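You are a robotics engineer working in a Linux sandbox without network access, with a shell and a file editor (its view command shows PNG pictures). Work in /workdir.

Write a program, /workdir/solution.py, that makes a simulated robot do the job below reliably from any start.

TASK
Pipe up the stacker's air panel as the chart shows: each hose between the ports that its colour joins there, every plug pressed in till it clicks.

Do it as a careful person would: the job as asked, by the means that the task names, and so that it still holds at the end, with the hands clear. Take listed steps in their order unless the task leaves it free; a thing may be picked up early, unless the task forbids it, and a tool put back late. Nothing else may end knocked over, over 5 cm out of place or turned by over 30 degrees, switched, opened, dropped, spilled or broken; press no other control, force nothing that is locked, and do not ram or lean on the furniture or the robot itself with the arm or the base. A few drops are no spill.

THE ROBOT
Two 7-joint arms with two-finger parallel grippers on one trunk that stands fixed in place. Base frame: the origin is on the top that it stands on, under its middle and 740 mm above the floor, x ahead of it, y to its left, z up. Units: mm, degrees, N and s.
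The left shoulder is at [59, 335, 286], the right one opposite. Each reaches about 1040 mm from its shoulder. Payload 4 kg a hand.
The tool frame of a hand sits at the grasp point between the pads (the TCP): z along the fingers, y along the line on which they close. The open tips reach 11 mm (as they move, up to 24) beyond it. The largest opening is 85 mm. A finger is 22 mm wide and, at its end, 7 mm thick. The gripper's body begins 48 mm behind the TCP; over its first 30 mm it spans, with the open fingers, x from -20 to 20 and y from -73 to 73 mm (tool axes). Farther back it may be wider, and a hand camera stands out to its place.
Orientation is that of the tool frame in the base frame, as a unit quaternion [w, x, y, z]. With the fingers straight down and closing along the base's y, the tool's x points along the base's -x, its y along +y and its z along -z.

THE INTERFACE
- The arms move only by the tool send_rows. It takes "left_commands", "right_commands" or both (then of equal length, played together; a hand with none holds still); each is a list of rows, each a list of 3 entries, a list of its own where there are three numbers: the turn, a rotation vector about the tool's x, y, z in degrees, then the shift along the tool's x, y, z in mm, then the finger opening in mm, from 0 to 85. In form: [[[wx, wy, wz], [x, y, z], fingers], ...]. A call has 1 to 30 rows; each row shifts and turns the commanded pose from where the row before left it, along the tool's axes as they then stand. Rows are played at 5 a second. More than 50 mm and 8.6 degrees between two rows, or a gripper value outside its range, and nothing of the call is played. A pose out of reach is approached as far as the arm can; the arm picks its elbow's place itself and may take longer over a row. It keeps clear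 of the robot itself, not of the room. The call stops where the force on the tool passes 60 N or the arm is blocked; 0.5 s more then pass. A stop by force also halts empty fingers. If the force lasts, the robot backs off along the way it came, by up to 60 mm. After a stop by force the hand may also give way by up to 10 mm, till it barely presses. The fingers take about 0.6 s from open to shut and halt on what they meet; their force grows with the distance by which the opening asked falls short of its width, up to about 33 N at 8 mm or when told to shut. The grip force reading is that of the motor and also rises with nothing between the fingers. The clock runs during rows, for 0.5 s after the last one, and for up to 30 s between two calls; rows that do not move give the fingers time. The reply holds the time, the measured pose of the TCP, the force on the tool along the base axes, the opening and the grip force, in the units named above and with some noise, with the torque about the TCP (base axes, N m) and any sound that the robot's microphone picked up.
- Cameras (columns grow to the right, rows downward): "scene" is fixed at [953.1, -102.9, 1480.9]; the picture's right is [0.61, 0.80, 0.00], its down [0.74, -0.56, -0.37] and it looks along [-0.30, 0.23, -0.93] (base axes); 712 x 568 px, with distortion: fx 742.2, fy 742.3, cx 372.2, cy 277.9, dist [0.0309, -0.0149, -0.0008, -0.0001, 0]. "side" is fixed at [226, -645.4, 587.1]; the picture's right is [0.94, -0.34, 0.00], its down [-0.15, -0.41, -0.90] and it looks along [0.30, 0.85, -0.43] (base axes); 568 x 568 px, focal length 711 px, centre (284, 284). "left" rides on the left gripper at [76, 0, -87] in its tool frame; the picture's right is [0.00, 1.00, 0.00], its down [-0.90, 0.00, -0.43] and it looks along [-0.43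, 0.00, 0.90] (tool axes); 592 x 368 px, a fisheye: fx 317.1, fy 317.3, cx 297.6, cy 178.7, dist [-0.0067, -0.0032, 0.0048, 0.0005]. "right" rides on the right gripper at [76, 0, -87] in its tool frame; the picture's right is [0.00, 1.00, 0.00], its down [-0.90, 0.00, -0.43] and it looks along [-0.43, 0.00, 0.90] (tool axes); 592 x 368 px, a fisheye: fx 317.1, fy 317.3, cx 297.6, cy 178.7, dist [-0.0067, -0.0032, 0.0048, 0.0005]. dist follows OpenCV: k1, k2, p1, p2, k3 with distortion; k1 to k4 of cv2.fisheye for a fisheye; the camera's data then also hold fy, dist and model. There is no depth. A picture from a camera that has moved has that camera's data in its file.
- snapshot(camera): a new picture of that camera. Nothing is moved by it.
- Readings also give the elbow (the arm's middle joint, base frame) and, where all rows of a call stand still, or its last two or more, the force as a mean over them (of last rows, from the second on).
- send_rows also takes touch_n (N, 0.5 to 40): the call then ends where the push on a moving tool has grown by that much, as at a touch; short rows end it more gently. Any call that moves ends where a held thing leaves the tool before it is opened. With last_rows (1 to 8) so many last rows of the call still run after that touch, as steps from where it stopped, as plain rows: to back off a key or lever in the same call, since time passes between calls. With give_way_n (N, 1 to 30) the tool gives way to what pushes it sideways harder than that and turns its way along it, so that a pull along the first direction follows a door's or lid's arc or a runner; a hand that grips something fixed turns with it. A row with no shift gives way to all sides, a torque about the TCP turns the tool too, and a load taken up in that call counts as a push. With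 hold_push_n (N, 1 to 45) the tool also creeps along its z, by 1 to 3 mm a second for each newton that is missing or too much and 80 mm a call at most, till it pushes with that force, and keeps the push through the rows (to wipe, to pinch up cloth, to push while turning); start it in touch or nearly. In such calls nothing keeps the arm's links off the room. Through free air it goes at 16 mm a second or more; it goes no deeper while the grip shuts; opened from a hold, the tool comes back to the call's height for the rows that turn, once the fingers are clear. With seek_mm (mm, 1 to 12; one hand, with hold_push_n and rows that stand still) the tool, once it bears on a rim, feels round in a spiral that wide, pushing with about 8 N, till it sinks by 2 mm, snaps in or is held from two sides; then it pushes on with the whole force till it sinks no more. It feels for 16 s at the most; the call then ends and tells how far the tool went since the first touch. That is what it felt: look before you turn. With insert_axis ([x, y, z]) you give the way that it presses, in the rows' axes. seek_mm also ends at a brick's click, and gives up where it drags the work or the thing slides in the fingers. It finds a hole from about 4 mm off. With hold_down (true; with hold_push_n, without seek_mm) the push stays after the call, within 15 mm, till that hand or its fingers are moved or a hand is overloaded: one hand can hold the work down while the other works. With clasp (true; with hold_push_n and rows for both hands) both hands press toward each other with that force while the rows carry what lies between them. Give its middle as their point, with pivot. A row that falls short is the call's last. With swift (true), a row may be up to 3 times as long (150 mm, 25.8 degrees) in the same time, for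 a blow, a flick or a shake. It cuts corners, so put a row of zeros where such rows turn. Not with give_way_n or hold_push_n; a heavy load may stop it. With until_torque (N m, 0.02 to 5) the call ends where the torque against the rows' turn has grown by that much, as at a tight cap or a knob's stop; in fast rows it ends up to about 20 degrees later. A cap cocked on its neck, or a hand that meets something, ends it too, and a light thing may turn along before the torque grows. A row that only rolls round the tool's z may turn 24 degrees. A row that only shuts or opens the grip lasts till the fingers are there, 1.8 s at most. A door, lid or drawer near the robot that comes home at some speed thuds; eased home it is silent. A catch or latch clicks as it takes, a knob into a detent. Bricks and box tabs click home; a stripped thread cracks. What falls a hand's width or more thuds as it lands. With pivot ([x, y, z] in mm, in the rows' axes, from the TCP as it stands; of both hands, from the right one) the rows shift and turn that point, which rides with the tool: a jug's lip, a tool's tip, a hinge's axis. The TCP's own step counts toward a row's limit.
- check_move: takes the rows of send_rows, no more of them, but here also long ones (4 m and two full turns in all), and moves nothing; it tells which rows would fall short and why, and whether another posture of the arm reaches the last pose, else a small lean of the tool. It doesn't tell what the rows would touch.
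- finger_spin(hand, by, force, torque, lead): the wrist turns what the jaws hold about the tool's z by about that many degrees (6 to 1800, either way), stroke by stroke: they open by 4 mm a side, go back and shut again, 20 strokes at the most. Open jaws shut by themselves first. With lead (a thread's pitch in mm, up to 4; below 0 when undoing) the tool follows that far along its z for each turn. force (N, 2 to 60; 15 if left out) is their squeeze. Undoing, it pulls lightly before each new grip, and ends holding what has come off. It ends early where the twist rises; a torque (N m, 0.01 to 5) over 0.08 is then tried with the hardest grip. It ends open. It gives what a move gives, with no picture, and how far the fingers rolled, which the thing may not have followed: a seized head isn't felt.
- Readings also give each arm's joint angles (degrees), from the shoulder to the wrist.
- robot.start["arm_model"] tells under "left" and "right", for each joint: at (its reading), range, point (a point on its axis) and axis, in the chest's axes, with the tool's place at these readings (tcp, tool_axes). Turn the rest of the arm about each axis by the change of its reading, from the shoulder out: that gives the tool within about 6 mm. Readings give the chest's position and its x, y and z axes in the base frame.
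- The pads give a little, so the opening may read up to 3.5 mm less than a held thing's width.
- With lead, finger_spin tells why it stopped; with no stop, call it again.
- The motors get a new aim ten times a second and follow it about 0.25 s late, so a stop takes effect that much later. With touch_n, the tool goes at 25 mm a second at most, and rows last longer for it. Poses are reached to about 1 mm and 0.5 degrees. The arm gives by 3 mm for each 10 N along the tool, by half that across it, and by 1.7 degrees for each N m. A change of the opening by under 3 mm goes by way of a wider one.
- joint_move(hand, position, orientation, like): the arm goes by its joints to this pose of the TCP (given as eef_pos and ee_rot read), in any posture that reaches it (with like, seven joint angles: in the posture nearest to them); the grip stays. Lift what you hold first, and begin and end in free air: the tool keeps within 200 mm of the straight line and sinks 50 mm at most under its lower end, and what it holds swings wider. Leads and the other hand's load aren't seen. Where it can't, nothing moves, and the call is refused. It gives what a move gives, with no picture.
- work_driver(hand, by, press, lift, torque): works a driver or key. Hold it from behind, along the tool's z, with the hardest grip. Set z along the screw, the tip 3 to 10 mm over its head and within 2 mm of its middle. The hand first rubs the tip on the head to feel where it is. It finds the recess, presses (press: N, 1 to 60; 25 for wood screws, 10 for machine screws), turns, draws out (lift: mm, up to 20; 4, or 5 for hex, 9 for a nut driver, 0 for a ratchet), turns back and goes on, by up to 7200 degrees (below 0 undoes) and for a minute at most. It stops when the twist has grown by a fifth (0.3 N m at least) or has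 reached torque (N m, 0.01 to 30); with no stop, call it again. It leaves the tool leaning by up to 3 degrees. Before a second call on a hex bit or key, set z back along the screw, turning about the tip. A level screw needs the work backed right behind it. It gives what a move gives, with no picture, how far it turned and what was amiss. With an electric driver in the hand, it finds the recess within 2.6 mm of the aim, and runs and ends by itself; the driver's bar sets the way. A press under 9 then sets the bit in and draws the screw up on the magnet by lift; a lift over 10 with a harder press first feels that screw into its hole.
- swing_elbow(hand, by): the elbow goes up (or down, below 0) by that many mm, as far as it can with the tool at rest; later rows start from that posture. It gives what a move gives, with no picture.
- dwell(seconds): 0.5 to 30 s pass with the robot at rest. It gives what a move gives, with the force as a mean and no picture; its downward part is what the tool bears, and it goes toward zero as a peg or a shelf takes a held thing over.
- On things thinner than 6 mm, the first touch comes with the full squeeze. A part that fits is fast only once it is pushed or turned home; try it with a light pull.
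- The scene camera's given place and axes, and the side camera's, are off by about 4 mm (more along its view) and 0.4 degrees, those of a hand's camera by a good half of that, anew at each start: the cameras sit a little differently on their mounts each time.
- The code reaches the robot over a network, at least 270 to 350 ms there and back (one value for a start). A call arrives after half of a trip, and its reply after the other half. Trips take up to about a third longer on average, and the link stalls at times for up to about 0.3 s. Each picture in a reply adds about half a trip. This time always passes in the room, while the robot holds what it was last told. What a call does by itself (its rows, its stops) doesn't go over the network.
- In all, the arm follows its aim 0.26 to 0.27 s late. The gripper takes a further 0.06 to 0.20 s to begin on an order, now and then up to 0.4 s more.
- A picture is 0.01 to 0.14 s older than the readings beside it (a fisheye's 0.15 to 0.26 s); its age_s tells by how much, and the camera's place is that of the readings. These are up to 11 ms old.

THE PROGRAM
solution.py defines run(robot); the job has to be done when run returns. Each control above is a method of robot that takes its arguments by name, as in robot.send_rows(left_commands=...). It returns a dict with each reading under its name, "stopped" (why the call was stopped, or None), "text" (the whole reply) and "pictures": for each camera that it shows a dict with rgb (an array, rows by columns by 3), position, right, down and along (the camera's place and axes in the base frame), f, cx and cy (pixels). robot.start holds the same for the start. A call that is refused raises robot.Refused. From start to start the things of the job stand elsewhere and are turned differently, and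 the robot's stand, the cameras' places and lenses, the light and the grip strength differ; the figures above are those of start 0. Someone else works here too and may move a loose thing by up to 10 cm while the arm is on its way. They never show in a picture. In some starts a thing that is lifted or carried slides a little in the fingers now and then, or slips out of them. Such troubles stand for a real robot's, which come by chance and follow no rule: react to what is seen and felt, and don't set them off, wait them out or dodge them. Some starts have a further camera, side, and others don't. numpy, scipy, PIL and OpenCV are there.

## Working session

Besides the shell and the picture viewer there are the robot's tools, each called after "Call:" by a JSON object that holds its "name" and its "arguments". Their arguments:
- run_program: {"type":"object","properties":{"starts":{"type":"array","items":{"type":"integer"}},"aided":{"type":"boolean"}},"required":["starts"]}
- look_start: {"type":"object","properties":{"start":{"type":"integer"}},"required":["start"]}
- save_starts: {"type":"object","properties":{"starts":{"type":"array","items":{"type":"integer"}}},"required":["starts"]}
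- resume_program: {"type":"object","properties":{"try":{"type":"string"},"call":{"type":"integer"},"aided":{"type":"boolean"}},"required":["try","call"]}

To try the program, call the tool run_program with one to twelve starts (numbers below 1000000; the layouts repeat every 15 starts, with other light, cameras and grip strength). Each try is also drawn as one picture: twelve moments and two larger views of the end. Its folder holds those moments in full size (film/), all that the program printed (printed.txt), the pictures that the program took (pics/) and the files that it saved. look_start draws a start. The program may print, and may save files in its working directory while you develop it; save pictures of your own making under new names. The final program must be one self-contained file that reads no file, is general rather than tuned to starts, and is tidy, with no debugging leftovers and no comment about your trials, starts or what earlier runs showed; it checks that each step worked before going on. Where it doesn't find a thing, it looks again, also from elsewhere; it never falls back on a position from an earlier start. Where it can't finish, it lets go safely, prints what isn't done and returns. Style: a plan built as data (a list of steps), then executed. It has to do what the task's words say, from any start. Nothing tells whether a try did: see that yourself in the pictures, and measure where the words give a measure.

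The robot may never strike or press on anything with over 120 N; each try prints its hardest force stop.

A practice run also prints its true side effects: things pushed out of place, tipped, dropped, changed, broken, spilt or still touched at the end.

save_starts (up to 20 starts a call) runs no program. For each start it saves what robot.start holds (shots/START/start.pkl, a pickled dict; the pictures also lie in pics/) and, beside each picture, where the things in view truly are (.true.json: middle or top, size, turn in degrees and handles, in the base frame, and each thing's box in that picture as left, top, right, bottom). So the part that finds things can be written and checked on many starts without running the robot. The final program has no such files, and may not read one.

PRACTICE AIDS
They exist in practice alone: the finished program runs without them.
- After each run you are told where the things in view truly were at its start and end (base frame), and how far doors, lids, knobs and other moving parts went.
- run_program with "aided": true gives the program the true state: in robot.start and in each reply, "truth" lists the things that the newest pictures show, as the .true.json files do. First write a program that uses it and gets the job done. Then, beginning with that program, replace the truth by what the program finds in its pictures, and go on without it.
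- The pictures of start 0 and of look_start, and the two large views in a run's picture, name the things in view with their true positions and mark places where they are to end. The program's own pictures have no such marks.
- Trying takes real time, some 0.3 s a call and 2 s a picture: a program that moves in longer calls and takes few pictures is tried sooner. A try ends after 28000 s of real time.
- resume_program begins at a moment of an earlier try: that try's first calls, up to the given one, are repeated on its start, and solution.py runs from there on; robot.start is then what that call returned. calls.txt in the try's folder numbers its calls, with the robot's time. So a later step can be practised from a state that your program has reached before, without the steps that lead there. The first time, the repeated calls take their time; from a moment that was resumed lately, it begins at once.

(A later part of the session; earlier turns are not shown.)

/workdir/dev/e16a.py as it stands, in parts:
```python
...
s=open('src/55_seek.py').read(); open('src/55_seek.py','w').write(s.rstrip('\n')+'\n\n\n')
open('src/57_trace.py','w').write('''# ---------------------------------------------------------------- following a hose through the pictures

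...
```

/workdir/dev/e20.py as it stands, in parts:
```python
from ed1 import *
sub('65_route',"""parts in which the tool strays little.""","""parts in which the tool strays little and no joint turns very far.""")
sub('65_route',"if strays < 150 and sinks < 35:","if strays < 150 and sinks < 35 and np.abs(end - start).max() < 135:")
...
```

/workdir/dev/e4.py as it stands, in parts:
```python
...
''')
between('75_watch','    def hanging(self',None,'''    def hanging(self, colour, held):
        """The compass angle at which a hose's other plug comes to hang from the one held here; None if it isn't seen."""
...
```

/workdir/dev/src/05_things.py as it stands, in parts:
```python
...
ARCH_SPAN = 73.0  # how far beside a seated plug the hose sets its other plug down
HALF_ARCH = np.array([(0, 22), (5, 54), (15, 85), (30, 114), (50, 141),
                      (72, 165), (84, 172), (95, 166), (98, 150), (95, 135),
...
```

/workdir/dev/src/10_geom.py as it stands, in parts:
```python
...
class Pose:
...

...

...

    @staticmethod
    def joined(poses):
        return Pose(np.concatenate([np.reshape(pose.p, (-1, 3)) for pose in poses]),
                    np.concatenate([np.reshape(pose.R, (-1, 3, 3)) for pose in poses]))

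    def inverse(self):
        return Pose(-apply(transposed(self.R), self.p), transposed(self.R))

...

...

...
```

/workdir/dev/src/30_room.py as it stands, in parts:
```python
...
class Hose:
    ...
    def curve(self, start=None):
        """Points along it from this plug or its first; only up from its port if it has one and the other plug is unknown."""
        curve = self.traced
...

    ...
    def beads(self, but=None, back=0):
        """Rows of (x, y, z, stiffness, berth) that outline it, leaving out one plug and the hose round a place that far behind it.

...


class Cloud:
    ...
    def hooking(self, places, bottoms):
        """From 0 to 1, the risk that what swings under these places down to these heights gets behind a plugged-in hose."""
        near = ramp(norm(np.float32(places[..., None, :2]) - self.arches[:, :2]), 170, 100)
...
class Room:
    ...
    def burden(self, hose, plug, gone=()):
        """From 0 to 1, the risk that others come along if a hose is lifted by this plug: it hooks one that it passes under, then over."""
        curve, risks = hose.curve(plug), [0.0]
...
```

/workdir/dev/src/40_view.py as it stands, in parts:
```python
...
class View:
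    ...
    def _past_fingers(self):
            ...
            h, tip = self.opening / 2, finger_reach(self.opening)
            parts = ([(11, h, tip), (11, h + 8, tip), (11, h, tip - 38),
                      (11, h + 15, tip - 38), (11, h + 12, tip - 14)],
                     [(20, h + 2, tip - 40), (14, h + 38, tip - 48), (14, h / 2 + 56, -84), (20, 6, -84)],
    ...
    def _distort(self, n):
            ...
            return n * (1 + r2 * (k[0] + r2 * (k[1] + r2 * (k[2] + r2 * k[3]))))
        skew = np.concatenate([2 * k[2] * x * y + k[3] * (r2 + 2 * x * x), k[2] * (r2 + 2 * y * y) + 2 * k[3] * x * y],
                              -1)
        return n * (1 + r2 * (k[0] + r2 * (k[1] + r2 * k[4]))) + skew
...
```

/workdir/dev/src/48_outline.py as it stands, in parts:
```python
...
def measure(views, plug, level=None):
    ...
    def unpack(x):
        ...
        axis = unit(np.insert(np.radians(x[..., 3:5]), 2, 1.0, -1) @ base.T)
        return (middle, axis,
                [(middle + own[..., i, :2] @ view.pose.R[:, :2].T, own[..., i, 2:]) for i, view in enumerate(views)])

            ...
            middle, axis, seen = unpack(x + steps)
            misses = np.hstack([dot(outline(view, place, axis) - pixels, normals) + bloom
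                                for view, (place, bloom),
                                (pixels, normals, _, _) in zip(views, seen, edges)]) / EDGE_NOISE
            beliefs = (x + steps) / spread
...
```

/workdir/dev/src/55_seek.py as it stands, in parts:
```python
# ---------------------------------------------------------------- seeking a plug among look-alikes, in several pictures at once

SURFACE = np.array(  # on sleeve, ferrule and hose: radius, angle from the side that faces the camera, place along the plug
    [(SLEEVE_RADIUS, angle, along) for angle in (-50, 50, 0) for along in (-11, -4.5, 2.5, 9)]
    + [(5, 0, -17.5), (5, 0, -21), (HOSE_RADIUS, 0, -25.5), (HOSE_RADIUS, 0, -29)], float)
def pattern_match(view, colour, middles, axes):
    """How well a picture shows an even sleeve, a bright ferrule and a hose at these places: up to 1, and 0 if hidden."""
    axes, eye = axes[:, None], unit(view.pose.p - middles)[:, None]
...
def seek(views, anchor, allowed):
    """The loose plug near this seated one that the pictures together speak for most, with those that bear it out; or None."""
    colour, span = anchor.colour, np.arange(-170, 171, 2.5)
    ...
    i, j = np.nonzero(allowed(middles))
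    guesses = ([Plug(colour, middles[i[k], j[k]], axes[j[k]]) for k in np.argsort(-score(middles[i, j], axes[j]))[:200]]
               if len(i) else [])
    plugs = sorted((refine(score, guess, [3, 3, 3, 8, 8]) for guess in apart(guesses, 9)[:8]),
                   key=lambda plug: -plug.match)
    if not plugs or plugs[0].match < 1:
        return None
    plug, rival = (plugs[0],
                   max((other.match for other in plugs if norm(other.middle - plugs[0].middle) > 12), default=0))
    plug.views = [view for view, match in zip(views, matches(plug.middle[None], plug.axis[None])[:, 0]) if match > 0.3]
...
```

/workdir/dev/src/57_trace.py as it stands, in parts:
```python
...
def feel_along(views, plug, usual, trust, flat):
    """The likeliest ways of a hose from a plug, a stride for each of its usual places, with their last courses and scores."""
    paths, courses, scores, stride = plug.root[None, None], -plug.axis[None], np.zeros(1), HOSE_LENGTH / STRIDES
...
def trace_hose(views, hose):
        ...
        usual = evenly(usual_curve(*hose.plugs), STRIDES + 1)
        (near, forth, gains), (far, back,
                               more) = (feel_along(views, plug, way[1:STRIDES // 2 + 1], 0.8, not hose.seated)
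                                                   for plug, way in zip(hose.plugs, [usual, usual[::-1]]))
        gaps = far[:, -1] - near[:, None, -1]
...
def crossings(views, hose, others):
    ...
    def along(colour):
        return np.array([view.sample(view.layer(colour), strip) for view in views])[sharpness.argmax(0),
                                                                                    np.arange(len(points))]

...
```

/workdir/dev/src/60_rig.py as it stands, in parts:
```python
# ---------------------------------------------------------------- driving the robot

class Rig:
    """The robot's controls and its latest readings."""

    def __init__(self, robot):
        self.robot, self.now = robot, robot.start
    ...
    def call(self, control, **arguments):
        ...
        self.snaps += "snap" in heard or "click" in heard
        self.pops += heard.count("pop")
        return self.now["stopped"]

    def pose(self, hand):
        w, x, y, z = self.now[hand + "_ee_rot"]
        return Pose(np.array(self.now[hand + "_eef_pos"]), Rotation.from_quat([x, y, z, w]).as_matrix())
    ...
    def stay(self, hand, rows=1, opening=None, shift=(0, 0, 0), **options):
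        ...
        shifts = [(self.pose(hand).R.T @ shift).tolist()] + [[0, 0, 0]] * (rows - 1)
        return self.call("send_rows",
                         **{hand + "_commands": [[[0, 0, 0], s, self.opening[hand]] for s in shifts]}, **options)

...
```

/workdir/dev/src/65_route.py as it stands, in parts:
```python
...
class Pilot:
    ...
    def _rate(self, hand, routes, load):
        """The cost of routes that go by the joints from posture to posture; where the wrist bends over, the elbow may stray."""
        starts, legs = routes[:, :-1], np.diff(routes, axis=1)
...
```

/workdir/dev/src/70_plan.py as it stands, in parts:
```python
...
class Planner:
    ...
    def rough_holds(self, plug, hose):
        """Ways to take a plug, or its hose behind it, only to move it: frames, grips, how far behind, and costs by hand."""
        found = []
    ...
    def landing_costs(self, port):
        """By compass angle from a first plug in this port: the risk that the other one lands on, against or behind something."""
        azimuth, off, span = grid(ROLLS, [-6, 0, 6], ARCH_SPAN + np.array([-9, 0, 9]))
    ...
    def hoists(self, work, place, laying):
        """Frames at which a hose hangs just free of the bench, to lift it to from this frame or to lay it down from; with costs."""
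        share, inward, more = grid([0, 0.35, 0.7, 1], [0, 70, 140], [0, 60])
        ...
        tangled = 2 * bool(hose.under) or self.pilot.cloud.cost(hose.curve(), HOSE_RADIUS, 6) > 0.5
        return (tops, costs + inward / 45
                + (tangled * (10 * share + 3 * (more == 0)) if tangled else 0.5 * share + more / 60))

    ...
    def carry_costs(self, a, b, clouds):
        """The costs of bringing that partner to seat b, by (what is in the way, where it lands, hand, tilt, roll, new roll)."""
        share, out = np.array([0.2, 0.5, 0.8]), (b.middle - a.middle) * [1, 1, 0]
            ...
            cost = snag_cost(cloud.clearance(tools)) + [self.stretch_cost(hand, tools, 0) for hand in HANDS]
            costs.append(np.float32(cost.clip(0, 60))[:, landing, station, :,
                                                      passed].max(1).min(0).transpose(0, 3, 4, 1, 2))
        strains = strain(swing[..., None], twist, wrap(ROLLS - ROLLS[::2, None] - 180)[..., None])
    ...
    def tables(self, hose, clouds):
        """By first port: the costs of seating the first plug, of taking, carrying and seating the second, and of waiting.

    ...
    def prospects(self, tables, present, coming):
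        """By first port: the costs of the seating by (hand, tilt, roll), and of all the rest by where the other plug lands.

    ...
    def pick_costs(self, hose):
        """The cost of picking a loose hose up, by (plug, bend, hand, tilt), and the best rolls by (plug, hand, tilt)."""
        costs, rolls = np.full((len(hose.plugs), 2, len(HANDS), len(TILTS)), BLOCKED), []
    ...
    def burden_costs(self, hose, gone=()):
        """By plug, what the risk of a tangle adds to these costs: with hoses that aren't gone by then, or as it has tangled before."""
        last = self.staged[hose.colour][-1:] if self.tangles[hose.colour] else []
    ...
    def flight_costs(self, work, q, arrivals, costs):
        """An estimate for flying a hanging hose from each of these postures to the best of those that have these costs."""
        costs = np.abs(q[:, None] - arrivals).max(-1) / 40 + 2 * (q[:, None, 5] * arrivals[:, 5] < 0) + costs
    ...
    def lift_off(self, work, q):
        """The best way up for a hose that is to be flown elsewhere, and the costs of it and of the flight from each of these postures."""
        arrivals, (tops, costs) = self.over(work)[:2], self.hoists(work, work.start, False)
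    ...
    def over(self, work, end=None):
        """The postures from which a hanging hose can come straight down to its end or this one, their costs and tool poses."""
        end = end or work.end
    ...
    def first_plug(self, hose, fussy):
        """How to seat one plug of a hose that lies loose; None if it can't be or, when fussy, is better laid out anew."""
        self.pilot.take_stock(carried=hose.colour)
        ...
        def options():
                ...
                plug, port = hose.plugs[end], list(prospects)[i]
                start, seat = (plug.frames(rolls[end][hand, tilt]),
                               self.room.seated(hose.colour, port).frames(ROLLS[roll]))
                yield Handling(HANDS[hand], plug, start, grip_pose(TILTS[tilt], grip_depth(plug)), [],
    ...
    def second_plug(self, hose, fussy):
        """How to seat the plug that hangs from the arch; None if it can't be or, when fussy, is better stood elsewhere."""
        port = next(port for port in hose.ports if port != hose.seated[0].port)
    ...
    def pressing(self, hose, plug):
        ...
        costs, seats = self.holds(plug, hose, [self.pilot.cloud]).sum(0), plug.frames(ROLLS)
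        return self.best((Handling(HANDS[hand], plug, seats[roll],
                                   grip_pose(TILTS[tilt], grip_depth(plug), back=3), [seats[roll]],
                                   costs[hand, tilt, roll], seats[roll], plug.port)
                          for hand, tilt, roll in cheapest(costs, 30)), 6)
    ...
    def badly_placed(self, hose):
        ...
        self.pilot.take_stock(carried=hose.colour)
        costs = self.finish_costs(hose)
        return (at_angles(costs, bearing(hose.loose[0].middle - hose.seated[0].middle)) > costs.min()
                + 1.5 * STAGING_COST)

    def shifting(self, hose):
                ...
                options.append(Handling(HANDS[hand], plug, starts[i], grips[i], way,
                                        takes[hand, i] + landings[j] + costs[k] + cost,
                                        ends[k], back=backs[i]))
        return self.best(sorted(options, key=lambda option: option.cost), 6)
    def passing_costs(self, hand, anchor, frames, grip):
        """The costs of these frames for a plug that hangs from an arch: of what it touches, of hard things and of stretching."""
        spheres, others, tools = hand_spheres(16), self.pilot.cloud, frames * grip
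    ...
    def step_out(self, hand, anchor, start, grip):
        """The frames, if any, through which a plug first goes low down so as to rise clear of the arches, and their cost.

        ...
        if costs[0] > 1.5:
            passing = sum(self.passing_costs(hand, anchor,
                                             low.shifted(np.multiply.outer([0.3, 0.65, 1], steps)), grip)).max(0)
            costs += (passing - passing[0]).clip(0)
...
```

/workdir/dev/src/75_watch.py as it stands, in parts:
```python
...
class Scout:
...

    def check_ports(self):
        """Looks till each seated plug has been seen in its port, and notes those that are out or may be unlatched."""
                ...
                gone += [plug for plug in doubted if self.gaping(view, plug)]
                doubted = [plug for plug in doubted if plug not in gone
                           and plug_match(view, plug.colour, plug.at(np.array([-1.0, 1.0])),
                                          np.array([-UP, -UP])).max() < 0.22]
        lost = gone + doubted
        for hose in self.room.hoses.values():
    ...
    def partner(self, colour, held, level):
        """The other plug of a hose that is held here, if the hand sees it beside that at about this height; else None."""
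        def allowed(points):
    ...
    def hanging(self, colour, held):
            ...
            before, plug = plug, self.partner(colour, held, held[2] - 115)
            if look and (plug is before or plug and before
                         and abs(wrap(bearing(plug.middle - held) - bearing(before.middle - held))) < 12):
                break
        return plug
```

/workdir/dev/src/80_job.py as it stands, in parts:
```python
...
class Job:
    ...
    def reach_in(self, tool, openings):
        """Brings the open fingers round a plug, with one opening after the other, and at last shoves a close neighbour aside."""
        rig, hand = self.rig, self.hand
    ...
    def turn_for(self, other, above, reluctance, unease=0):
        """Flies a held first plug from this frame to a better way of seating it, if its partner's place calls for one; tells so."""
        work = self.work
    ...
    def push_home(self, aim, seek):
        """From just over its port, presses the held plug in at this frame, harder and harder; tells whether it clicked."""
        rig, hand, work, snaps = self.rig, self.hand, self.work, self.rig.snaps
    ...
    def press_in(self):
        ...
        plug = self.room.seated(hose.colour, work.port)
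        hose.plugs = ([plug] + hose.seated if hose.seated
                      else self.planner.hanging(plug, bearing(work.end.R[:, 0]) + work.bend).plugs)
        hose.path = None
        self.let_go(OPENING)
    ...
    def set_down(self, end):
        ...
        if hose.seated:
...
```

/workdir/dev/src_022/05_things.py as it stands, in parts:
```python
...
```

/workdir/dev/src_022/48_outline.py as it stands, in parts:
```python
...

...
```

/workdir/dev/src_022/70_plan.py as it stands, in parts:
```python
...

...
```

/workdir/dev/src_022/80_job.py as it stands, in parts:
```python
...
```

```bash
cd /workdir/dev; cat > e21.py <<'EOF'
from ed1 import *
def S(f,a,b): sub(f,a,b,1)
import re
t=open('src/05_things.py').read()
i=t.index('HALF_ARCH =')
t=t[:i]+'''HALF_ARCH = np.array([(0, 22), (5, 54), (15, 85), (30, 114), (50, 141), (72, 165), (84, 172),
                      (95, 166), (98, 150), (95, 135), (88, 104), (80, 72), (76, 40), (75, -14)], float)
HANGS = np.array([  # from a plug that is held nipple down, and from one that is held level
    [(0, 22), (12, 58), (41, 81), (77, 93), (114, 101), (147, 86),
     (142, 50), (121, 19), (106, -16), (95, -52), (87, -89), (79, -135)],
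    [(22, 0), (58, -10), (90, -31), (118, -55), (149, -75), (175, -100),
     (163, -130), (137, -156), (119, -188), (105, -223), (94, -260), (82, -305)]], float)


'''
open('src/05_things.py','w').write(t)
t=open('src/10_geom.py').read(); open('src/10_geom.py','w').write(re.sub(r'\btrial\b','drawn',t))
def R(f,a,b):
    f='src/'+f+'.py'; t=open(f).read(); assert t.count(a)==1,(f,a,t.count(a)); open(f,'w').write(t.replace(a,b))
R('30_room',"Points along it from this plug or its first; only up from its port if it has one and the other plug is unknown.","Points along it from this plug or its first; only up from its port if the other plug is unknown.")
R('30_room',"Rows of (x, y, z, stiffness, berth) that outline it, leaving out one plug and the hose round a place that far behind it.","Rows of (x, y, z, stiffness, berth) that outline it, but for one plug and the hose that far behind it.")
R('30_room',"From 0 to 1, the risk that what swings under these places down to these heights gets behind a plugged-in hose.","From 0 to 1, the risk that what swings under these places down to these heights gets behind an arch.")
R('30_room','''From 0 to 1, the risk that others come along if a hose is lifted by this plug: it hooks one that it passes under, then over."""''','''From 0 to 1, the risk that others come along if a hose is lifted by this plug.

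        It hooks one that it passes first under and then over.
        """''')
R('40_view','''[(11, h, tip), (11, h + 8, tip), (11, h, tip - 38),
                      (11, h + 15, tip - 38), (11, h + 12, tip - 14)],''','''[(11, h + y, tip - z) for y, z in ((0, 0), (8, 0), (0, 38), (15, 38), (12, 14))],''')
R('40_view','''(r2 + 2 * x * x), k[2] * (r2 + 2 * y * y) + 2 * k[3] * x * y],
                              -1)''','''(r2 + 2 * x * x),
                               k[2] * (r2 + 2 * y * y) + 2 * k[3] * x * y], -1)''')
R('48_outline','''            misses = np.hstack([dot(outline(view, place, axis) - pixels, normals) + bloom
                                for view, (place, bloom),
                                (pixels, normals, _, _) in zip(views, seen, edges)]) / EDGE_NOISE''','''            misses = np.hstack([
                dot(outline(view, place, axis) - pixels, normals) + bloom
                for view, (place, bloom), (pixels, normals, _, _) in zip(views, seen, edges)]) / EDGE_NOISE''')
R('48_outline','''        return (middle, axis,
                [(middle + own[..., i, :2] @ view.pose.R[:, :2].T, own[..., i, 2:]) for i, view in enumerate(views)])''','''        return middle, axis, [(middle + own[..., i, :2] @ view.pose.R[:, :2].T, own[..., i, 2:])
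                              for i, view in enumerate(views)]''')
R('55_seek',"seeking a plug among look-alikes, in several pictures at once","seeking a plug in several pictures at once")
R('55_seek',"SURFACE = np.array(  # on sleeve, ferrule and hose: radius, angle from the side that faces the camera, place along the plug\n","# Points on sleeve, ferrule and hose: radius, angle from the side that faces the camera, place along the plug.\nSURFACE = np.array(\n")
R('55_seek',"at these places: up to 1, and 0 if hidden.","at these places, from 0 to 1.")
R('55_seek',"The loose plug near this seated one that the pictures together speak for most, with those that bear it out; or None.","The loose plug near this seated one that the pictures together speak for most, or None.")
R('55_seek','''    guesses = ([Plug(colour, middles[i[k], j[k]], axes[j[k]]) for k in np.argsort(-score(middles[i, j], axes[j]))[:200]]
               if len(i) else [])
''','''    if not len(i):
        return None
    guesses = [Plug(colour, middles[i[k], j[k]], axes[j[k]]) for k in np.argsort(-score(middles[i, j], axes[j]))[:200]]
''')
R('55_seek',"    if not plugs or plugs[0].match < 1:","    if plugs[0].match < 1:")
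R('55_seek','''    plug, rival = (plugs[0],
                   max((other.match for other in plugs if norm(other.middle - plugs[0].middle) > 12), default=0))''','''    plug = plugs[0]
    rival = max((other.match for other in plugs if norm(other.middle - plug.middle) > 12), default=0)''')
R('57_trace',"The likeliest ways of a hose from a plug, a stride for each of its usual places, with their last courses and scores.","The likeliest ways of a hose from a plug, a stride for each usual place, with their last courses and scores.")
R('57_trace','''        (near, forth, gains), (far, back,
                               more) = (feel_along(views, plug, way[1:STRIDES // 2 + 1], 0.8, not hose.seated)
                                                   for plug, way in zip(hose.plugs, [usual, usual[::-1]]))''','''        (near, forth, gains), (far, back, more) = (
            feel_along(views, plug, way[1:STRIDES // 2 + 1], 0.8, not hose.seated)
            for plug, way in zip(hose.plugs, [usual, usual[::-1]]))''')
R('57_trace','''        return np.array([view.sample(view.layer(colour), strip) for view in views])[sharpness.argmax(0),
                                                                                    np.arange(len(points))]''','''        samples = np.array([view.sample(view.layer(colour), strip) for view in views])
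        return samples[sharpness.argmax(0), np.arange(len(points))]''')
R('60_rig','''        return self.call("send_rows",
                         **{hand + "_commands": [[[0, 0, 0], s, self.opening[hand]] for s in shifts]}, **options)''','''        commands = [[[0, 0, 0], s, self.opening[hand]] for s in shifts]
        return self.call("send_rows", **{hand + "_commands": commands}, **options)''')
R('60_rig','''        self.pops += heard.count("pop")
''','''        self.pops += heard.count("pop")
        for remark in self.now["text"].splitlines():
            if any(word in remark for word in MISHAPS):
                print(f"Mishap: {remark}")
''')
R('60_rig','''driving the robot

''','''driving the robot

MISHAPS = ("leant", "thud", "pop")  # words with which the robot tells of them


''')
R('65_route',"The cost of routes that go by the joints from posture to posture; where the wrist bends over, the elbow may stray.","The cost of routes from posture to posture; where the wrist bends over, the elbow may stray.")
for a,b in [
("Ways to take a plug, or its hose behind it, only to move it: frames, grips, how far behind, and costs by hand.","Ways to take a plug or its hose only to move it: frames, grips, how far behind it, and costs by hand."),
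("By compass angle from a first plug in this port: the risk that the other one lands on, against or behind something.","By compass angle from a first plug in this port: the risk that the other lands on or behind something."),
("Frames at which a hose hangs just free of the bench, to lift it to from this frame or to lay it down from; with costs.","Frames over this one at which a hose that is lifted or laid hangs just free of the bench, with costs."),
("The costs of bringing that partner to seat b, by (what is in the way, where it lands, hand, tilt, roll, new roll).","The costs of bringing that partner to seat b, indexed in the same way and then by the new roll."),
("By first port: the costs of seating the first plug, of taking, carrying and seating the second, and of waiting.","By first port: the costs of seating one plug, of taking, carrying and seating the other, and of waiting."),
("By first port: the costs of the seating by (hand, tilt, roll), and of all the rest by where the other plug lands.","By first port: the costs of the seating by (hand, tilt, roll), and of the rest by where the other plug lands."),
("The cost of picking a loose hose up, by","The cost of picking a hose up, by"),
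("By plug, what the risk of a tangle adds to these costs: with hoses that aren't gone by then, or as it has tangled before.","By plug, the cost of risking a tangle: with hoses that aren't gone by then, or once more with itself."),
("An estimate for flying a hanging hose from each of these postures to the best of those that have these costs.","An estimate for flying a hanging hose from each of these postures to the best of the arrivals."),
("The best way up for a hose that is to be flown elsewhere, and the costs of it and of the flight from each of these postures.","The best way up for a hose that is to be flown, and the costs of lift and flight from each posture."),
("The postures from which a hanging hose can come straight down to its end or this one, their costs and tool poses.","The postures from which a hanging hose can come straight down to its end, their costs and tool poses."),
("How to seat one plug of a hose that lies loose; None","How to seat one plug of a loose hose; None"),
("How to seat the plug that hangs from the arch; None if","How to seat the plug on the arch; None if"),
("The costs of these frames for a plug that hangs from an arch: of what it touches, of hard things and of stretching.","The costs of these frames for a plug on an arch: of what it touches, of hard things and of stretching."),
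("The frames, if any, through which a plug first goes low down so as to rise clear of the arches, and their cost.","The frames, if any, through which a plug first goes low down to rise clear of the arches, and their cost."),
('''        return (tops, costs + inward / 45
                + (tangled * (10 * share + 3 * (more == 0)) if tangled else 0.5 * share + more / 60))''','''        drawing = tangled * (10 * share + 3 * (more == 0)) if tangled else 0.5 * share + more / 60
        return tops, costs + inward / 45 + drawing'''),
('''            costs.append(np.float32(cost.clip(0, 60))[:, landing, station, :,
                                                      passed].max(1).min(0).transpose(0, 3, 4, 1, 2))''','''            on_the_way = np.float32(cost.clip(0, 60))[:, landing, station, :, passed]
            costs.append(on_the_way.max(1).min(0).transpose(0, 3, 4, 1, 2))'''),
('''                start, seat = (plug.frames(rolls[end][hand, tilt]),
                               self.room.seated(hose.colour, port).frames(ROLLS[roll]))''','''                start = plug.frames(rolls[end][hand, tilt])
                seat = self.room.seated(hose.colour, port).frames(ROLLS[roll])'''),
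('''        return self.best((Handling(HANDS[hand], plug, seats[roll],
                                   grip_pose(TILTS[tilt], grip_depth(plug), back=3), [seats[roll]],
                                   costs[hand, tilt, roll], seats[roll], plug.port)''','''        return self.best((Handling(HANDS[hand], plug, seats[roll], grip_pose(TILTS[tilt], grip_depth(plug), back=3),
                                   [seats[roll]], costs[hand, tilt, roll], seats[roll], plug.port)'''),
('''        costs = self.finish_costs(hose)
        return (at_angles(costs, bearing(hose.loose[0].middle - hose.seated[0].middle)) > costs.min()
                + 1.5 * STAGING_COST)''','''        costs, azimuth = self.finish_costs(hose), bearing(hose.loose[0].middle - hose.seated[0].middle)
        return at_angles(costs, azimuth) > costs.min() + 1.5 * STAGING_COST'''),
(''' + costs[k] + cost,
                                        ends[k], back=backs[i]))''',''' + costs[k] + cost, ends[k], back=backs[i]))'''),
('''            passing = sum(self.passing_costs(hand, anchor,
                                             low.shifted(np.multiply.outer([0.3, 0.65, 1], steps)), grip)).max(0)''','''            passed = low.shifted(np.multiply.outer([0.3, 0.65, 1], steps))
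            passing = sum(self.passing_costs(hand, anchor, passed, grip)).max(0)'''),
]: R('70_plan',a,b)
R('75_watch','''                with contextlib.suppress(Unreachable):
                    self.pilot.stand_at(hand, self.rig.home[hand].shifted(np.array([[-40, aside, 60],
                                                                                    [-120, aside, 90], [0, aside, 0]])))''','''                shifts = np.array([[-40, aside, 60], [-120, aside, 90], [0, aside, 0]])
                with contextlib.suppress(Unreachable):
                    self.pilot.stand_at(hand, self.rig.home[hand].shifted(shifts))''')
R('75_watch',"if the hand sees it beside that at about this height; else None.","if the hand sees it nearby at about this height; else None.")
R('75_watch','''            if look and (plug is before or plug and before
                         and abs(wrap(bearing(plug.middle - held) - bearing(before.middle - held))) < 12):
                break
        return plug
''','''            still = plug and before and abs(wrap(bearing(plug.middle - held) - bearing(before.middle - held))) < 12
            if look and (still or plug is before):
                break
        return plug

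''')
R('75_watch','''                doubted = [plug for plug in doubted if plug not in gone
                           and plug_match(view, plug.colour, plug.at(np.array([-1.0, 1.0])),
                                          np.array([-UP, -UP])).max() < 0.22]
''','''                doubted = [plug for plug in doubted if plug not in gone and not self.sitting(view, plug)]
''')
R('75_watch','''    def check_ports(self):''','''    @staticmethod
    def sitting(view, plug):
        """Whether a picture shows this plug in its port."""
        return plug_match(view, plug.colour, plug.at(np.array([-1.0, 1.0])), np.array([-UP, -UP])).max() >= 0.22

    def check_ports(self):''')
for a,b in [
("Brings the open fingers round a plug, with one opening after the other, and at last shoves a close neighbour aside.","Brings the fingers round a plug, with each opening in turn, and at last shoves a close neighbour aside."),
("Flies a held first plug from this frame to a better way of seating it, if its partner's place calls for one; tells so.","Flies a held first plug to a better way of seating it, if its partner's place calls for one; tells so."),
("From just over its port, presses the held plug in at this frame, harder and harder; tells whether it clicked.","Presses the held plug in at this frame, harder and harder; tells whether it clicked."),
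("Finds a hose's loose plugs and a good way to seat one, first moving it as the remedy says if there is none.","Finds a hose's loose plugs and a good way to seat one, first moving it as the remedy says if need be."),
('''        hose.plugs = ([plug] + hose.seated if hose.seated
                      else self.planner.hanging(plug, bearing(work.end.R[:, 0]) + work.bend).plugs)
''','''        if hose.seated:
            hose.plugs = [plug] + hose.seated
        else:
            hose.plugs = self.planner.hanging(plug, bearing(work.end.R[:, 0]) + work.bend).plugs
'''),
('''            self.seat_second(hose) if plugs == 2 else self.stand_aside(hose)
''','''            (self.seat_second if plugs == 2 else self.stand_aside)(hose)
'''),
('''    undone = ([f"fit the {colour} hose" for colour, _ in turns]
              + execute(job, [Step("clear the hands", job.clear_hands)]))
''','''    undone = [f"fit the {colour} hose" for colour, _ in turns]
    undone += execute(job, [Step("clear the hands", job.clear_hands)])
'''),
]: R('80_job',a,b)
EOF
python3 e21.py && ./build.sh final && awk 'length>120{print FILENAME":"FNR": "length}' src/*.py; python3 names.py; head -5 ../runs/022_start200/calls.txt | cut -c1-200
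```

```text
3054 ../solution.py
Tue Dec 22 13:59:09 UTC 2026
unused {'run'}
unused methods []
1 0.2 s snapshot
2 2.7 s joint_move
3 4.6 s joint_move
4 7.3 s joint_move
5 7.7 s snapshot
```

```bash
cd /workdir/dev; F='r rows 0\|^miss\|^in-hand\|^txt'; python3 lg.py 022_start200 203 214 | grep -v "$F" | cut -c1-200; echo; python3 lg.py 022_start202 288 302 | grep -v "$F"| cut -c1-200; echo; python3 lg.py 022_start206 28 37 | grep -v "$F"| cut -c1-200; echo; python3 lg.py 022_start203 177 184 | grep -v "$F"| cut -c1-200
```

```text
#203 l rows 1 p[655. 305.3 76.4] F[-0.2 0.2 0.6] w31.5
#204 l rows 7 touch=7 p[651.1 263. 131.6] F[-0.6 0. -0.1] w31.5
#205 look left press_in<seat_second) true []
#206 look scene (scene<seat_second) true []
== fit green 2
refresh
#207 l dq 2 p[396.3 129. 86.8] w31.5
#208 look left look_at<look_anew) true []
refresh [382.7 133.5 7.4] ax[19 98 -2] m0.85 v2f | [411.8 122. 7.6] ax[62 79 1] m0.83 v2f
#209 look scene (scene<follow<locate) true []
first_plug green left cost 32.2 tilt 55 plug [-325.2 63.6 7.4] x-from 34 -> A from -120 bend -102 top 385 89deg
!! fit the green hose: no free way for the left arm
== fit green 2
refresh [412.1 120.9 8.] ax[61 79 0] m0.70 v1f | [383. 132.8 7.7] ax[19 98 -2] m0.67 v1f
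#210 look scene (scene<follow<locate) true []
first_plug green left cost 39.6 tilt 55 plug [-325.5 62.9 7.7] x-from 34 -> A from -120 bend -102 top 385 89deg
!! fit the green hose: no free way for the left arm
== fit green 2
refresh [412.1 120.9 8.] ax[61 79 0] m0.70 v1f | [383. 132.8 7.6] ax[19 98 -2] m0.67 v1f
#211 look scene (scene<follow<locate) true []
first_plug None
staging green left cost 22.2 tilt 15 plug [-325.5 62.9 7.6] x-from 34 grip [18.5 0. -4.5] back 0 top [0. 0. 376.9] -> [-283.2 147.8 8.] dir 90
#212 l dq 3 p[379.5 111.9 94.] w31.5
#213 look left refresh<g) true []
refresh [412. 120.7 8.] ax[62 79 0] m0.70 v1f | [383.2 132.4 7.7] ax[18 98 -2] m0.69 v1f
#214 l rows 6 touch=12 p[380.7 122.8 46.8] F[0.5 1.1 -0.7] w22.6

#288 l rows 7 touch=7 p[493.7 203. 127.4] F[-0.5 -0.3 0.8] w32.5
#289 look left refresh<g) true []
refresh [515.4 253.3 34.9] ax[-2 2 -100] m0.81 v1
#290 l dq 0 p[585.2 137.5 266.9] w32.1
#291 l dq 0 p[528.4 165.2 119.7] w32.2
#292 look left look_at<look_anew) true []
refresh [515.3 252.9 35.] ax[-1 3 -100] m0.98 v2
#293 look scene (scene<follow<locate) true []
second_plug green left cost 17.2 tilt 65 plug [-97.1 52.7 35.] x-from -165 -> OUT from 105 bend None top 242 0deg
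!! fit the green hose: no free way for the left arm
== fit green 2
refresh [515.3 252.8 35.6] ax[-1 3 -100] m0.77 v2
#294 look scene (scene<follow<locate) true []
second_plug green left cost 19.7 tilt 65 plug [-97.1 52.6 35.6] x-from 165 -> OUT from 75 bend None top 242 0deg
#295 l dq 3 p[713.1 53.1 395.] w32
#296 l dq 1 p[442.2 208.2 102.4] w32.5
#297 look left refresh<g) true []
refresh [515.3 252.9 35.] ax[-1 3 -100] m1.00 v3
#298 l rows 9 touch=12 p[491. 236.5 63.8] F[0.1 0.2 0.9] w32.5
#299 l rows 6 touch=6 p[507.9 248.1 51.7] F[0.9 0.2 -0.2] w32
#300 l rows 1 p[507.7 248. 51.7] F[0.1 -0. -0.] w0.1
!! fit the green hose: the fingers closed to 0 mm, not on the green plug
#301 l rows 1 p[507.5 248.2 51.6] F[-0.3 -0.3 -0.3] w32.3
#302 l rows 9 touch=7 p[443.7 210.6 102.5] F[-0.5 0.2 -0.9] w32.3
== fit green 2

#28 l rows 1 p[640.6 641.5 87.] F[-0.1 -0.3 0.] w32.5
#29 l dq 2 p[614.6 651.8 94.1] w32.5
#30 look left refresh<g) true []
refresh [655. 622.2 7.9] ax[-77 -64 0] m1.17 v2f | [623.9 659.3 7.8] ax[-78 -63 0] m1.00 v1f
#31 l rows 7 touch=12 p[623.7 661. 46.7] F[-0.6 -0.6 -0.5] w32.5
#32 l rows 6 touch=6 p[629.9 662.2 26.9] F[-0.8 -0.8 -0.2] w32.5
#33 l rows 1 p[630. 662.1 27.1] F[-0.1 0. 0.1] w16.3
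#34 l rows 23 p[620.1 656.5 285.8] F[-0.4 -0.7 -0.7] w16.3
!! fit the black hose: the left arm can't get there
#35 l rows 1 p[620.2 656.5 285.4] F[-0.1 -0.1 -0.6] w16.3
#36 l dq 1 p[646.1 602.9 433.3] w16.3
#37 l dq 1 p[528.4 708. 346.6] w16.3

#177 r dq 1 p[421.5 114.9 96.1] w31.6
#178 look right refresh<g) true []
refresh [439.6 120.1 8.3] ax[96 26 0] m1.19 v3f
#179 r rows 6 touch=12 p[425.5 116.4 49.3] F[0.5 0.7 -0.1] w31.6
#180 r rows 6 touch=6 p[426. 115.9 26.6] F[1. -0.3 0.2] w31.6
#181 r rows 1 p[426.1 115.9 26.8] F[0.1 -0.2 -0.1] w15.6
#182 r rows 26 p[425.9 115.4 406.3] F[-0.3 -0.7 0.] w15.6
!! fit the green hose: the right arm can't get there
#183 r rows 1 p[425.9 115.6 406.] F[0.4 0.1 -0.2] w15.6
#184 r dq 1 p[531.6 205.7 345.] w15.6
```

```bash
cd /workdir/dev; export OMP_NUM_THREADS=1 OPENBLAS_NUM_THREADS=1; python3 ops.py 022_start201 022_start202 022_start210 022_start209 | cut -c1-170; F='r rows 0\|^miss\|^in-hand\|^txt'; python3 lg.py 022_start210 196 226 | grep -v "$F" | cut -c1-160
```

```text
===== 022_start201
survey [656.7 320.5 0. ] 45.03590234253679 [-0.3 0
order [('black', 1), ('red', 2), ('black', 2), ('yellow', 2), ('green', 2), ('blue', 2)] {'black': ('D', 'red')}
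 firNone
#16 sta black c35 t-15 [229, 96, 8]  
#36 fir black c20 t55   -> D from 120 bend -102 90deg turn(D 120,b-106,fin6) turn(D 120,b-108,fin6) S firNone
#63 sta red c79 t-30 [206, -8, 8]   firNone
#82 sta red c32 t-30 [-226, -96, 8]  
#98 fir red c20 t55   -> DOWN from -165 bend 102 90deg !!#109 the fingers met something on their way to the
#113 fir red c21 t35   -> DOWN from -165 bend 102 89deg turn(DOWN -165,b98,fin5) turn(DOWN -165,b99,fin6) S
#140 sec red c9 t45 [124, 89, 34] f-180 -> C from 150 bend None 0deg !!#147 the fingers met something on their way to the
#153 sec red c13 t55 [124, 88, 34] f-180 -> C from 165 bend None 0deg S
#180 sec black c14 t55 [158, 18, 26] f75 -> UP from -165 bend None 0deg S
#203 fir yellow c10 t55   -> IN from -150 bend 102 90deg turn(IN -145,b98,fin1) turn(IN -140,b93,fin1) turn(IN -135,b88,fin1) turn(IN -135,b99,fin4) S
#244 sec yellow c3 t55 [-92, 103, 35] f-105 -> B from -135 bend None 0deg S
#263 fir green c22 t55   -> A from -120 bend -102 58deg turn(A -120,b-106,fin8) turn(A -120,b-104,fin7) S
#289 sec green c14 t65 [-92, 50, 35] f180 -> OUT from 105 bend None 0deg S
#313 fir blue c11 t55   -> P from 165 bend 102 89deg turn(P 165,b104,fin3) turn(P 165,b103,fin3) S
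#338 sec blue c4 t55 [-94, -68, 26] f-150 -> AIR from 165 bend None 0deg S !!#358 !! All hoses are in.
===== 022_start202
survey [621.4 284.5 0. ] 45.00954876047847 [ 0.5 2
order [('black', 1), ('red', 2), ('black', 2), ('yellow', 2), ('green', 2), ('blue', 2)] {'black': ('D', 'red')}
survey [621.2 284.2 0. ] 44.97019663331359 [ 0.7 -
 firNone
#14 sta black c23 t-45 [237, 136, 8]  
#35 fir black c28 t45   -> D from 135 bend 102 90deg turn(D 135,b102,fin14) turn(D 135,b120,fin15) S firNone
#78 sta red c36 t-30 [246, -46, 8]  
#93 fir red c11 t45   -> DOWN from -165 bend 102 27deg turn(DOWN -165,b99,fin3) turn(DOWN -165,b108,fin4) S
#127 sec red c9 t55 [132, 87, 35] f-180 -> C from 165 bend None 0deg S
#152 sec black c18 t55 [64, -76, 26] f180 -> UP from 60 bend None 0deg S
#177 fir yellowR c12 t55   -> IN from -150 bend 102 90deg turn(IN -150,b104,fin1) turn(IN -150,b103,fin1) S
#212 sec yellow c3 t55 [-107, 102, 32] f-150 -> B from -150 bend None 0deg S
#234 fir greenR c24 t35   -> A from -120 bend -102 58deg turn(A -130,b-94,fin5) turn(A -130,b-94,fin4) turn(A -130,b-91,fin7) S
#275 sec greenR c70 t55 [-72, 33, 36] f-121 -> OUT from 150 bend None 0deg
#275 shi green c12 t55 [-72, 33, 36]  
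#293 sec green c17 t65 [-97, 53, 35] f-165 -> OUT from 105 bend None 0deg !!#293 no free way for the left arm
#294 sec green c20 t65 [-97, 53, 36] f165 -> OUT from 75 bend None 0deg !!#300 the fingers closed to 0 mm, not on the green 
#307 sec green c19 t65 [-78, 48, 34] f-165 -> OUT from 90 bend None 0deg
#307 shi green c17 t55 [-78, 48, 34]  
#320 sec green c22 t65 [-97, 52, 34] f-150 -> OUT from 105 bend None 0deg !!#320 no free way for the left arm
#321 sec green c22 t65 [-97, 52, 35] f-180 -> OUT from 90 bend None 0deg S
#344 fir blue c10 t55   -> AIR from -180 bend 102 90deg turn(AIR -180,b100,fin2) turn(AIR -180,b110,fin2) S
#372 sec blue c5 t55 [-145, -72, 27] f-165 -> P from -105 bend None 0deg S !!#394 !! All hoses are in.
===== 022_start210
survey [621.5 353. 0. ] 45.01337889479744 [-1.4 -1
order [('black', 1), ('red', 2), ('black', 2), ('green', 2), ('yellow', 2), ('blue', 2)] {'black': ('D', 'red')}
 firNone
#18 sta black c42 t-15 [245, 108, 8]  
#37 fir black c18 t45   -> D from 120 bend -102 50deg turn(D 175,b-147,fin8) turn(D 175,b-147,fin8) turn(D 175,b-147,fin8) S firNone
#73 sta red c37 t-30 [199, -53, 8]   firNone
#91 sta red c32 t15 [-182, -99, 8]  
#110 fir red c15 t55   -> DOWN from 120 bend 102 80deg turn(DOWN 105,b118,fin6) turn(DOWN 75,b138,fin7) turn(DOWN 100,b125,fin6) turn(DOWN 165,b124,fin12) turn(DOWN 170,b
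#159 sec red c4 t55 [115, 75, 34] f-180 -> C from 150 bend None 0deg !!#166 the fingers met something on their way to the
#174 sec red c10 t45 [115, 76, 34] f-180 -> C from 165 bend None 0deg S
#191 sec black c20 t55 [152, 35, 27] f60 -> UP from -165 bend None 0deg !!#222 the black plug didn't click into UP
#235 sec black c19 t65 [153, 38, 34] f91 -> UP from 120 bend None 0deg S
#258 fir green c20 t45   -> A from -135 bend -102 90deg turn(A -125,b-101,fin2) turn(A -125,b-101,fin2) turn(A -125,b-99,fin2) S
#292 sec green c3 t55 [-96, 52, 35] f-150 -> OUT from -150 bend None 0deg S
#311 fir yellow c15 t55   -> IN from -150 bend 102 58deg turn(IN -150,b100,fin7) turn(IN -150,b101,fin7) S
#337 sec yellow c17 t55 [-113, 106, 34] f-150 -> B from -105 bend None 0deg S
#356 fir blue c8 t55   -> AIR from -165 bend 102 90deg turn(AIR -165,b97,fin1) turn(AIR -165,b99,fin1) S
#382 sec blue c3 t55 [-140, -74, 26] f-165 -> P from -105 bend None 0deg S !!#402 !! All hoses are in.
===== 022_start209
survey [289.8 540.4 0. ] 90.00205139643383 [ 0.6 -
order [('green', 2), ('yellow', 2), ('blue', 2), ('black', 2), ('red', 2)] {}
survey [289.7 540. 0. ] 89.81196381477238 [-0.3 -1

#22 fir green c14 t45   -> OUT from -15 bend -102 90deg turn(OUT -15,b-111,fin1) turn(OUT -15,b-115,fin2) S
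#51 sec green c3 t55 [-75, 90, 34] f-59 -> A from -45 bend None 0deg S firNone
#71 sta yellow c27 t55 [-339, 84, 11]   !!#74 the yellow plug isn't where it was firNone
#82 sta yellow c27 t35 [-339, 84, 11]   !!#88 the fingers met something on their way to the
#94 fir yellow c33 t45   -> B from -15 bend -102 85deg
#94 sta yellow c30 t35 [-350, 99, 10]   !!#96 the yellow plug isn't where it was
#104 fir yellow c35 t55   -> B from -30 bend -102 57deg
#104 sta yellow c34 t55 [-350, 99, 8]  
#125 fir yellow c20 t55   -> B from -15 bend -102 58deg turn(B -15,b-102,fin9) !!#149 the other end of the yellow hose doesn't hang firNone
#162 sta yellowR c31 t15 [-296, 64, 8]  
#186 fir yellow c36 t55   -> B from -30 bend -102 91deg !!#196 the fingers met something on their way to the firNone
#200 sta yellow c38 t55 [-386, 135, 8]  
#215 fir yellow c34 t55   -> B from -30 bend -102 90deg turn(B -40,b-96,fin9) turn(B -45,b-86,fin8) turn(B -45,b-82,fin8) turn(B -45,b-92,fin9) S
#253 sec yellow c17 t45 [-48, -46, 34] f-30 -> IN from -105 bend None 0deg S firNone
#272 sta blue c8 t-45 [-376, 20, 7]  
#287 fir blue c12 t55   -> AIR from -150 bend 102 27deg turn(AIR -150,b99,fin1) turn(AIR -150,b95,fin1) S
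#314 sec blue c2 t55 [-131, -53, 34] f-150 -> P from -105 bend None 0deg S firNone
#334 sta black c8 t15 [234, 63, 8]  
#348 fir black c9 t55   -> D from -75 bend 102 27deg turn(D -75,b104,fin2) turn(D -150,b-132,fin10) turn(D -35,b92,fin1) turn(D -35,b104,fin5) S
#386 sec black c2 t55 [124, 73, 34] f-30 -> UP from 30 bend None 0deg S
#404 fir red c21 t35   -> DOWN from 30 bend -102 0deg turn(DOWN 30,b-106,fin3) turn(DOWN 30,b-101,fin2) S
#432 sec red c4 t55 [113, 85, 34] f-30 -> C from -90 bend None 0deg S !!#451 !! All hoses are in.
#196 l rows 18 touch=8 p[690.2 514.9 116.1] F[-0.4 -0.5 0.5] w32.1
#197 look left refresh<g) true []
refresh [705.1 486. 26.6] ax[10 -6 -99] m0.91 v3
#198 l rows 7 touch=12 p[698.2 504.9 62.3] F[-0.4 -0.4 -0.5] w32.1
#199 l rows 6 touch=6 p[699.7 498.9 42.] F[0.7 0.3 -0.9] w32.1
#200 l rows 1 p[699.9 499. 43.5] F[-0.1 -0.1 0.2] w15.9
#201 l rows 2 p[698.9 499.2 58.4] F[-0.1 0.3 -0.1] w15.9
#202 l rows 30 touch=9 p[603.7 521.9 252.7] F[0.6 -0.8 -1.6] w15.9
#203 l rows 25 touch=9 p[512.7 453. 112.6] F[0.7 -0.4 0.5] w15.9
seat tool z [512.7 451.8 89.6]
#204 l rows 2 touch=8 p[513.3 451.8 105.2] F[-1.3 -0.4 -1.] w15.9
#205 l rows 7 touch=5 p[513.5 451.2 102.6] F[-0.2 0. 0.8] w15.9 TOUCH
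#206 l rows 4 hold_=16 seek_=5 p[517.9 442.8 89.5] F[-0.7 0. 7.7] w15.9 [[4.3, -8.4, -13]] SANK
#207 l rows 4 hold_=22 p[517.7 441.4 86.3] F[-4.9 -4.2 17.8] w15.9
#208 l rows 4 hold_=2 p[517.3 441.5 86.6] F[2.2 -1.1 1.9] w15.9
#209 l rows 11 p[511.9 452.7 112.5] F[-0.2 0. -0.2] w15.9
seat tool z [510.2 447.5 89.6]
#210 l rows 3 touch=8 p[510.5 447.7 104.9] F[-0.5 0.3 -0.3] w15.9
#211 l rows 7 touch=5 p[510.9 447. 99.7] F[-0.1 0.3 -0.3] w15.9 TOUCH
#212 l rows 4 hold_=16 seek_=6 p[508.9 442.2 86.1] F[-1.5 -0.2 7.5] w15.9 [[-2, -4.9, -13.5]] SANK
#213 l rows 4 hold_=22 p[508.7 441.7 84.4] F[-5.6 -3. 20.] w15.9
#214 l rows 4 hold_=28 p[508.6 441.9 76.4] F[-2. -1.4 17.5] w15.9
#215 l rows 4 hold_=2 p[507.2 441.2 76.6] F[1.1 0.3 3.1] w15.9
#216 l rows 14 p[512.4 450.6 113.3] F[0.1 -0.3 0.7] w15.9
seat tool z [512.7 451.8 89.6]
#217 l rows 2 touch=8 p[512.5 452.3 105.1] F[0.9 -0.5 0.2] w15.9
#218 l rows 7 touch=5 p[512.8 451.7 92.1] F[-0.3 -0.4 -0.3] w15.9
#219 l rows 4 hold_=16 p[513.6 454.1 86.2] F[-0.7 1.1 9.6] w15.9
#220 l rows 4 hold_=22 p[513.6 454. 83.9] F[-2.5 1.2 20.2] w15.9
#221 l rows 4 hold_=2 p[513.7 454.2 84.] F[2.9 2.9 1.8] w15.9
#222 l rows 10 p[510.8 449. 112.1] F[0. 0.1 0.2] w15.9
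!! fit the black hose: the black plug didn't click into UP
#223 l rows 30 p[669.2 518.7 253.1] F[0.6 0.3 -0.4] w15.9
#224 l rows 18 p[701.2 501.8 67.7] F[-0.1 0.7 0.] w15.9
#225 l rows 7 touch=5 p[700.2 497.6 42.5] F[0.5 0.2 -0.7] w15.9
#226 l rows 1 p[700.4 497.8 43.4] F[0. -0.3 -0.1] w31.6
```

```bash
cd /workdir/dev; export OMP_NUM_THREADS=1 OPENBLAS_NUM_THREADS=1; F='r rows 0\|^miss\|^in-hand\|^txt'; python3 lg.py 022_start201 98 113 | grep -v "$F" | cut -c1-160;  python3 lg.py 022_start201 137 151 | grep -v "$F" | cut -c1-160; python3 lg.py 022_start210 156 170 | grep -v "$F" | cut -c1-160; python3 lg.py 022_start202 302 306 | grep -v "$F" | cut -c1-160
```

```text
#98 look scene (scene<follow<locate) true []
first_plug red left cost 20 tilt 55 plug [-372.9 -38.5 8.4] x-from -12 -> DOWN from -165 bend 102 top 387 90deg
#99 l rows 1 p[451.6 -54. 87.8] F[0.3 0.2 -0.] w31.5
#100 l dq 1 p[409.5 -27.6 106.4] w31.5
#101 l dq 2 p[425.4 27.9 257.5] w31.5
#102 l dq 2 p[482. 70. 63.6] w31.5
#103 look left refresh<g) true []
refresh [420.2 29.5 8.3] ax[-84 -55 0] m1.10 v2f | [476. -27. 8.1] ax[-70 -71 1] m1.08 v2f
#104 l rows 6 touch=12 p[449.2 48. 36.4] F[0.1 -0.5 -0.3] w31.5
#105 l rows 6 touch=6 p[437.4 40.4 28.1] F[0.1 -0.2 1.7] w31.5 TOUCH
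#106 l rows 3 touch=12 p[451.4 49.6 36.3] F[0.1 -0.1 -0.2] w22.4
#107 l rows 7 touch=10 p[437.8 40.3 28.4] F[0.2 1.2 2.8] w22.7 TOUCH
#108 l rows 1 p[438. 40.7 27.8] F[0.3 -0.6 2.4] w35.7
#109 l rows 2 touch=6 p[437.9 40.8 27.7] F[1. -0.3 2.9] w35.7 TOUCH
!! fit the red hose: the fingers met something on their way to the red plug
#110 l rows 1 p[437.3 41.4 27.6] F[0.2 1. 3.5] w32
#111 l rows 7 touch=7 p[486. 72.8 66.8] F[-0.7 -0.7 -0.1] w31.7
== fit red 2
#112 look left refresh<g) true []
refresh [419.8 29.1 7.8] ax[-83 -56 -1] m0.69 v1f | [475.8 -27.2 7.9] ax[-69 -72 -1] m0.65 v1f
#113 look scene (scene<follow<locate) true []
first_plug red left cost 20.8 tilt 35 plug [-373.5 -38.3 7.8] x-from 169 -> DOWN from -165 bend 102 top 386 89deg
#137 look left press_in<seat_first) true []
refresh [681.9 471.1 34.3] ax[-1 11 -99] m0.94 v1
#138 l dq 0 p[649.4 388.8 119.1] w32.7
#139 look left look_at<look_anew) true []
refresh [681.8 471.1 34.5] ax[-7 5 -100] m1.16 v2
#140 look scene (scene<follow<locate) true []
second_plug red left cost 9 tilt 45 plug [124.3 88.6 34.5] x-from -180 -> C from 150 bend None top 160 0deg
#141 l dq 1 p[642.2 409.6 157.2] w32.7
#142 l dq 1 p[625.7 411.1 67.7] w32.7
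#143 look left refresh<g) true []
refresh [681.6 470.4 35.] ax[-7 6 -100] m1.20 v2
#144 l rows 6 touch=12 p[657.6 443.4 57.9] F[-0.4 -1.5 2.6] w32.7
#145 l rows 6 touch=6 p[658.6 446.5 57.8] F[1.4 2. 2.7] w32.7 TOUCH
#146 l rows 1 touch=12 p[659.5 442.1 58.1] F[4. 0.5 6.] w23.6
#147 l rows 6 touch=10 p[658.4 442.8 56.5] F[-1.4 1.8 -1.4] w22.9 TOUCH
!! fit the red hose: the fingers met something on their way to the red plug
#148 l rows 1 p[660.4 442.4 58.] F[0. -0.1 1.2] w32.5
#149 l rows 7 touch=7 p[628.2 403.7 108.5] F[-0.1 -0.5 -0.5] w32.5
== fit red 2
#150 look left refresh<g) true []
refresh [681.1 470.2 35.] ax[-2 11 -99] m0.93 v1
#151 l dq 0 p[648.1 387.9 120.3] w32.5
#156 look left press_in<seat_first) true []
refresh [648.2 487.1 35.3] ax[-1 0 -100] m0.88 v1
#157 l dq 1 p[615.8 395. 110.] w31.5
#158 look left look_at<look_anew) true []
refresh [649.7 487.5 33.9] ax[-7 0 -100] m1.01 v2
#159 look scene (scene<follow<locate) true []
second_plug red left cost 4.5 tilt 55 plug [115. 75.1 33.9] x-from -180 -> C from 150 bend None top 115 0deg
#160 l dq 2 p[543.1 421.1 453.3] w31.5
#161 l dq 4 p[599.1 433. 83.] w31.5
#162 look left refresh<g) true []
refresh [649.5 487.5 34.2] ax[-7 0 -100] m1.03 v3
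#163 l rows 6 touch=12 p[627.8 464.6 61.8] F[0. 0.7 0.5] w31.5
#164 l rows 6 touch=6 p[634.9 472.1 58.4] F[0. 0.8 3.] w31.5 TOUCH
#165 l rows 2 touch=12 p[627.2 462.7 59.] F[0.2 0.7 0.7] w22.5
#166 l rows 6 touch=10 p[636.6 472.1 59.] F[-0.3 0.2 1.5] w22.5 TOUCH
!! fit the red hose: the fingers met something on their way to the red plug
#167 l rows 1 p[636.7 470.8 58.7] F[0.1 0.2 0.7] w32.3
#168 l rows 7 touch=7 p[611.6 443.4 117.7] F[-0.1 0.1 -0.6] w32.3
== fit red 2
#169 look left refresh<g) true []
refresh [649.4 487.4 34.3] ax[0 6 -100] m0.86 v1
#170 l dq 2 p[611.7 443.9 228.4] w32.3
#302 l rows 9 touch=7 p[443.7 210.6 102.5] F[-0.5 0.2 -0.9] w32.3
== fit green 2
#303 look left refresh<g) true []
refresh [520.5 256. 41.3] ax[32 19 -93] m0.81 v1
#304 l dq 1 p[511.4 192.4 312.] w32.3
#305 l dq 1 p[520.7 202. 152.] w32.3
#306 look left look_at<look_anew) true []
refresh [531.5 262.9 34.] ax[12 10 -99] m0.90 v2
```

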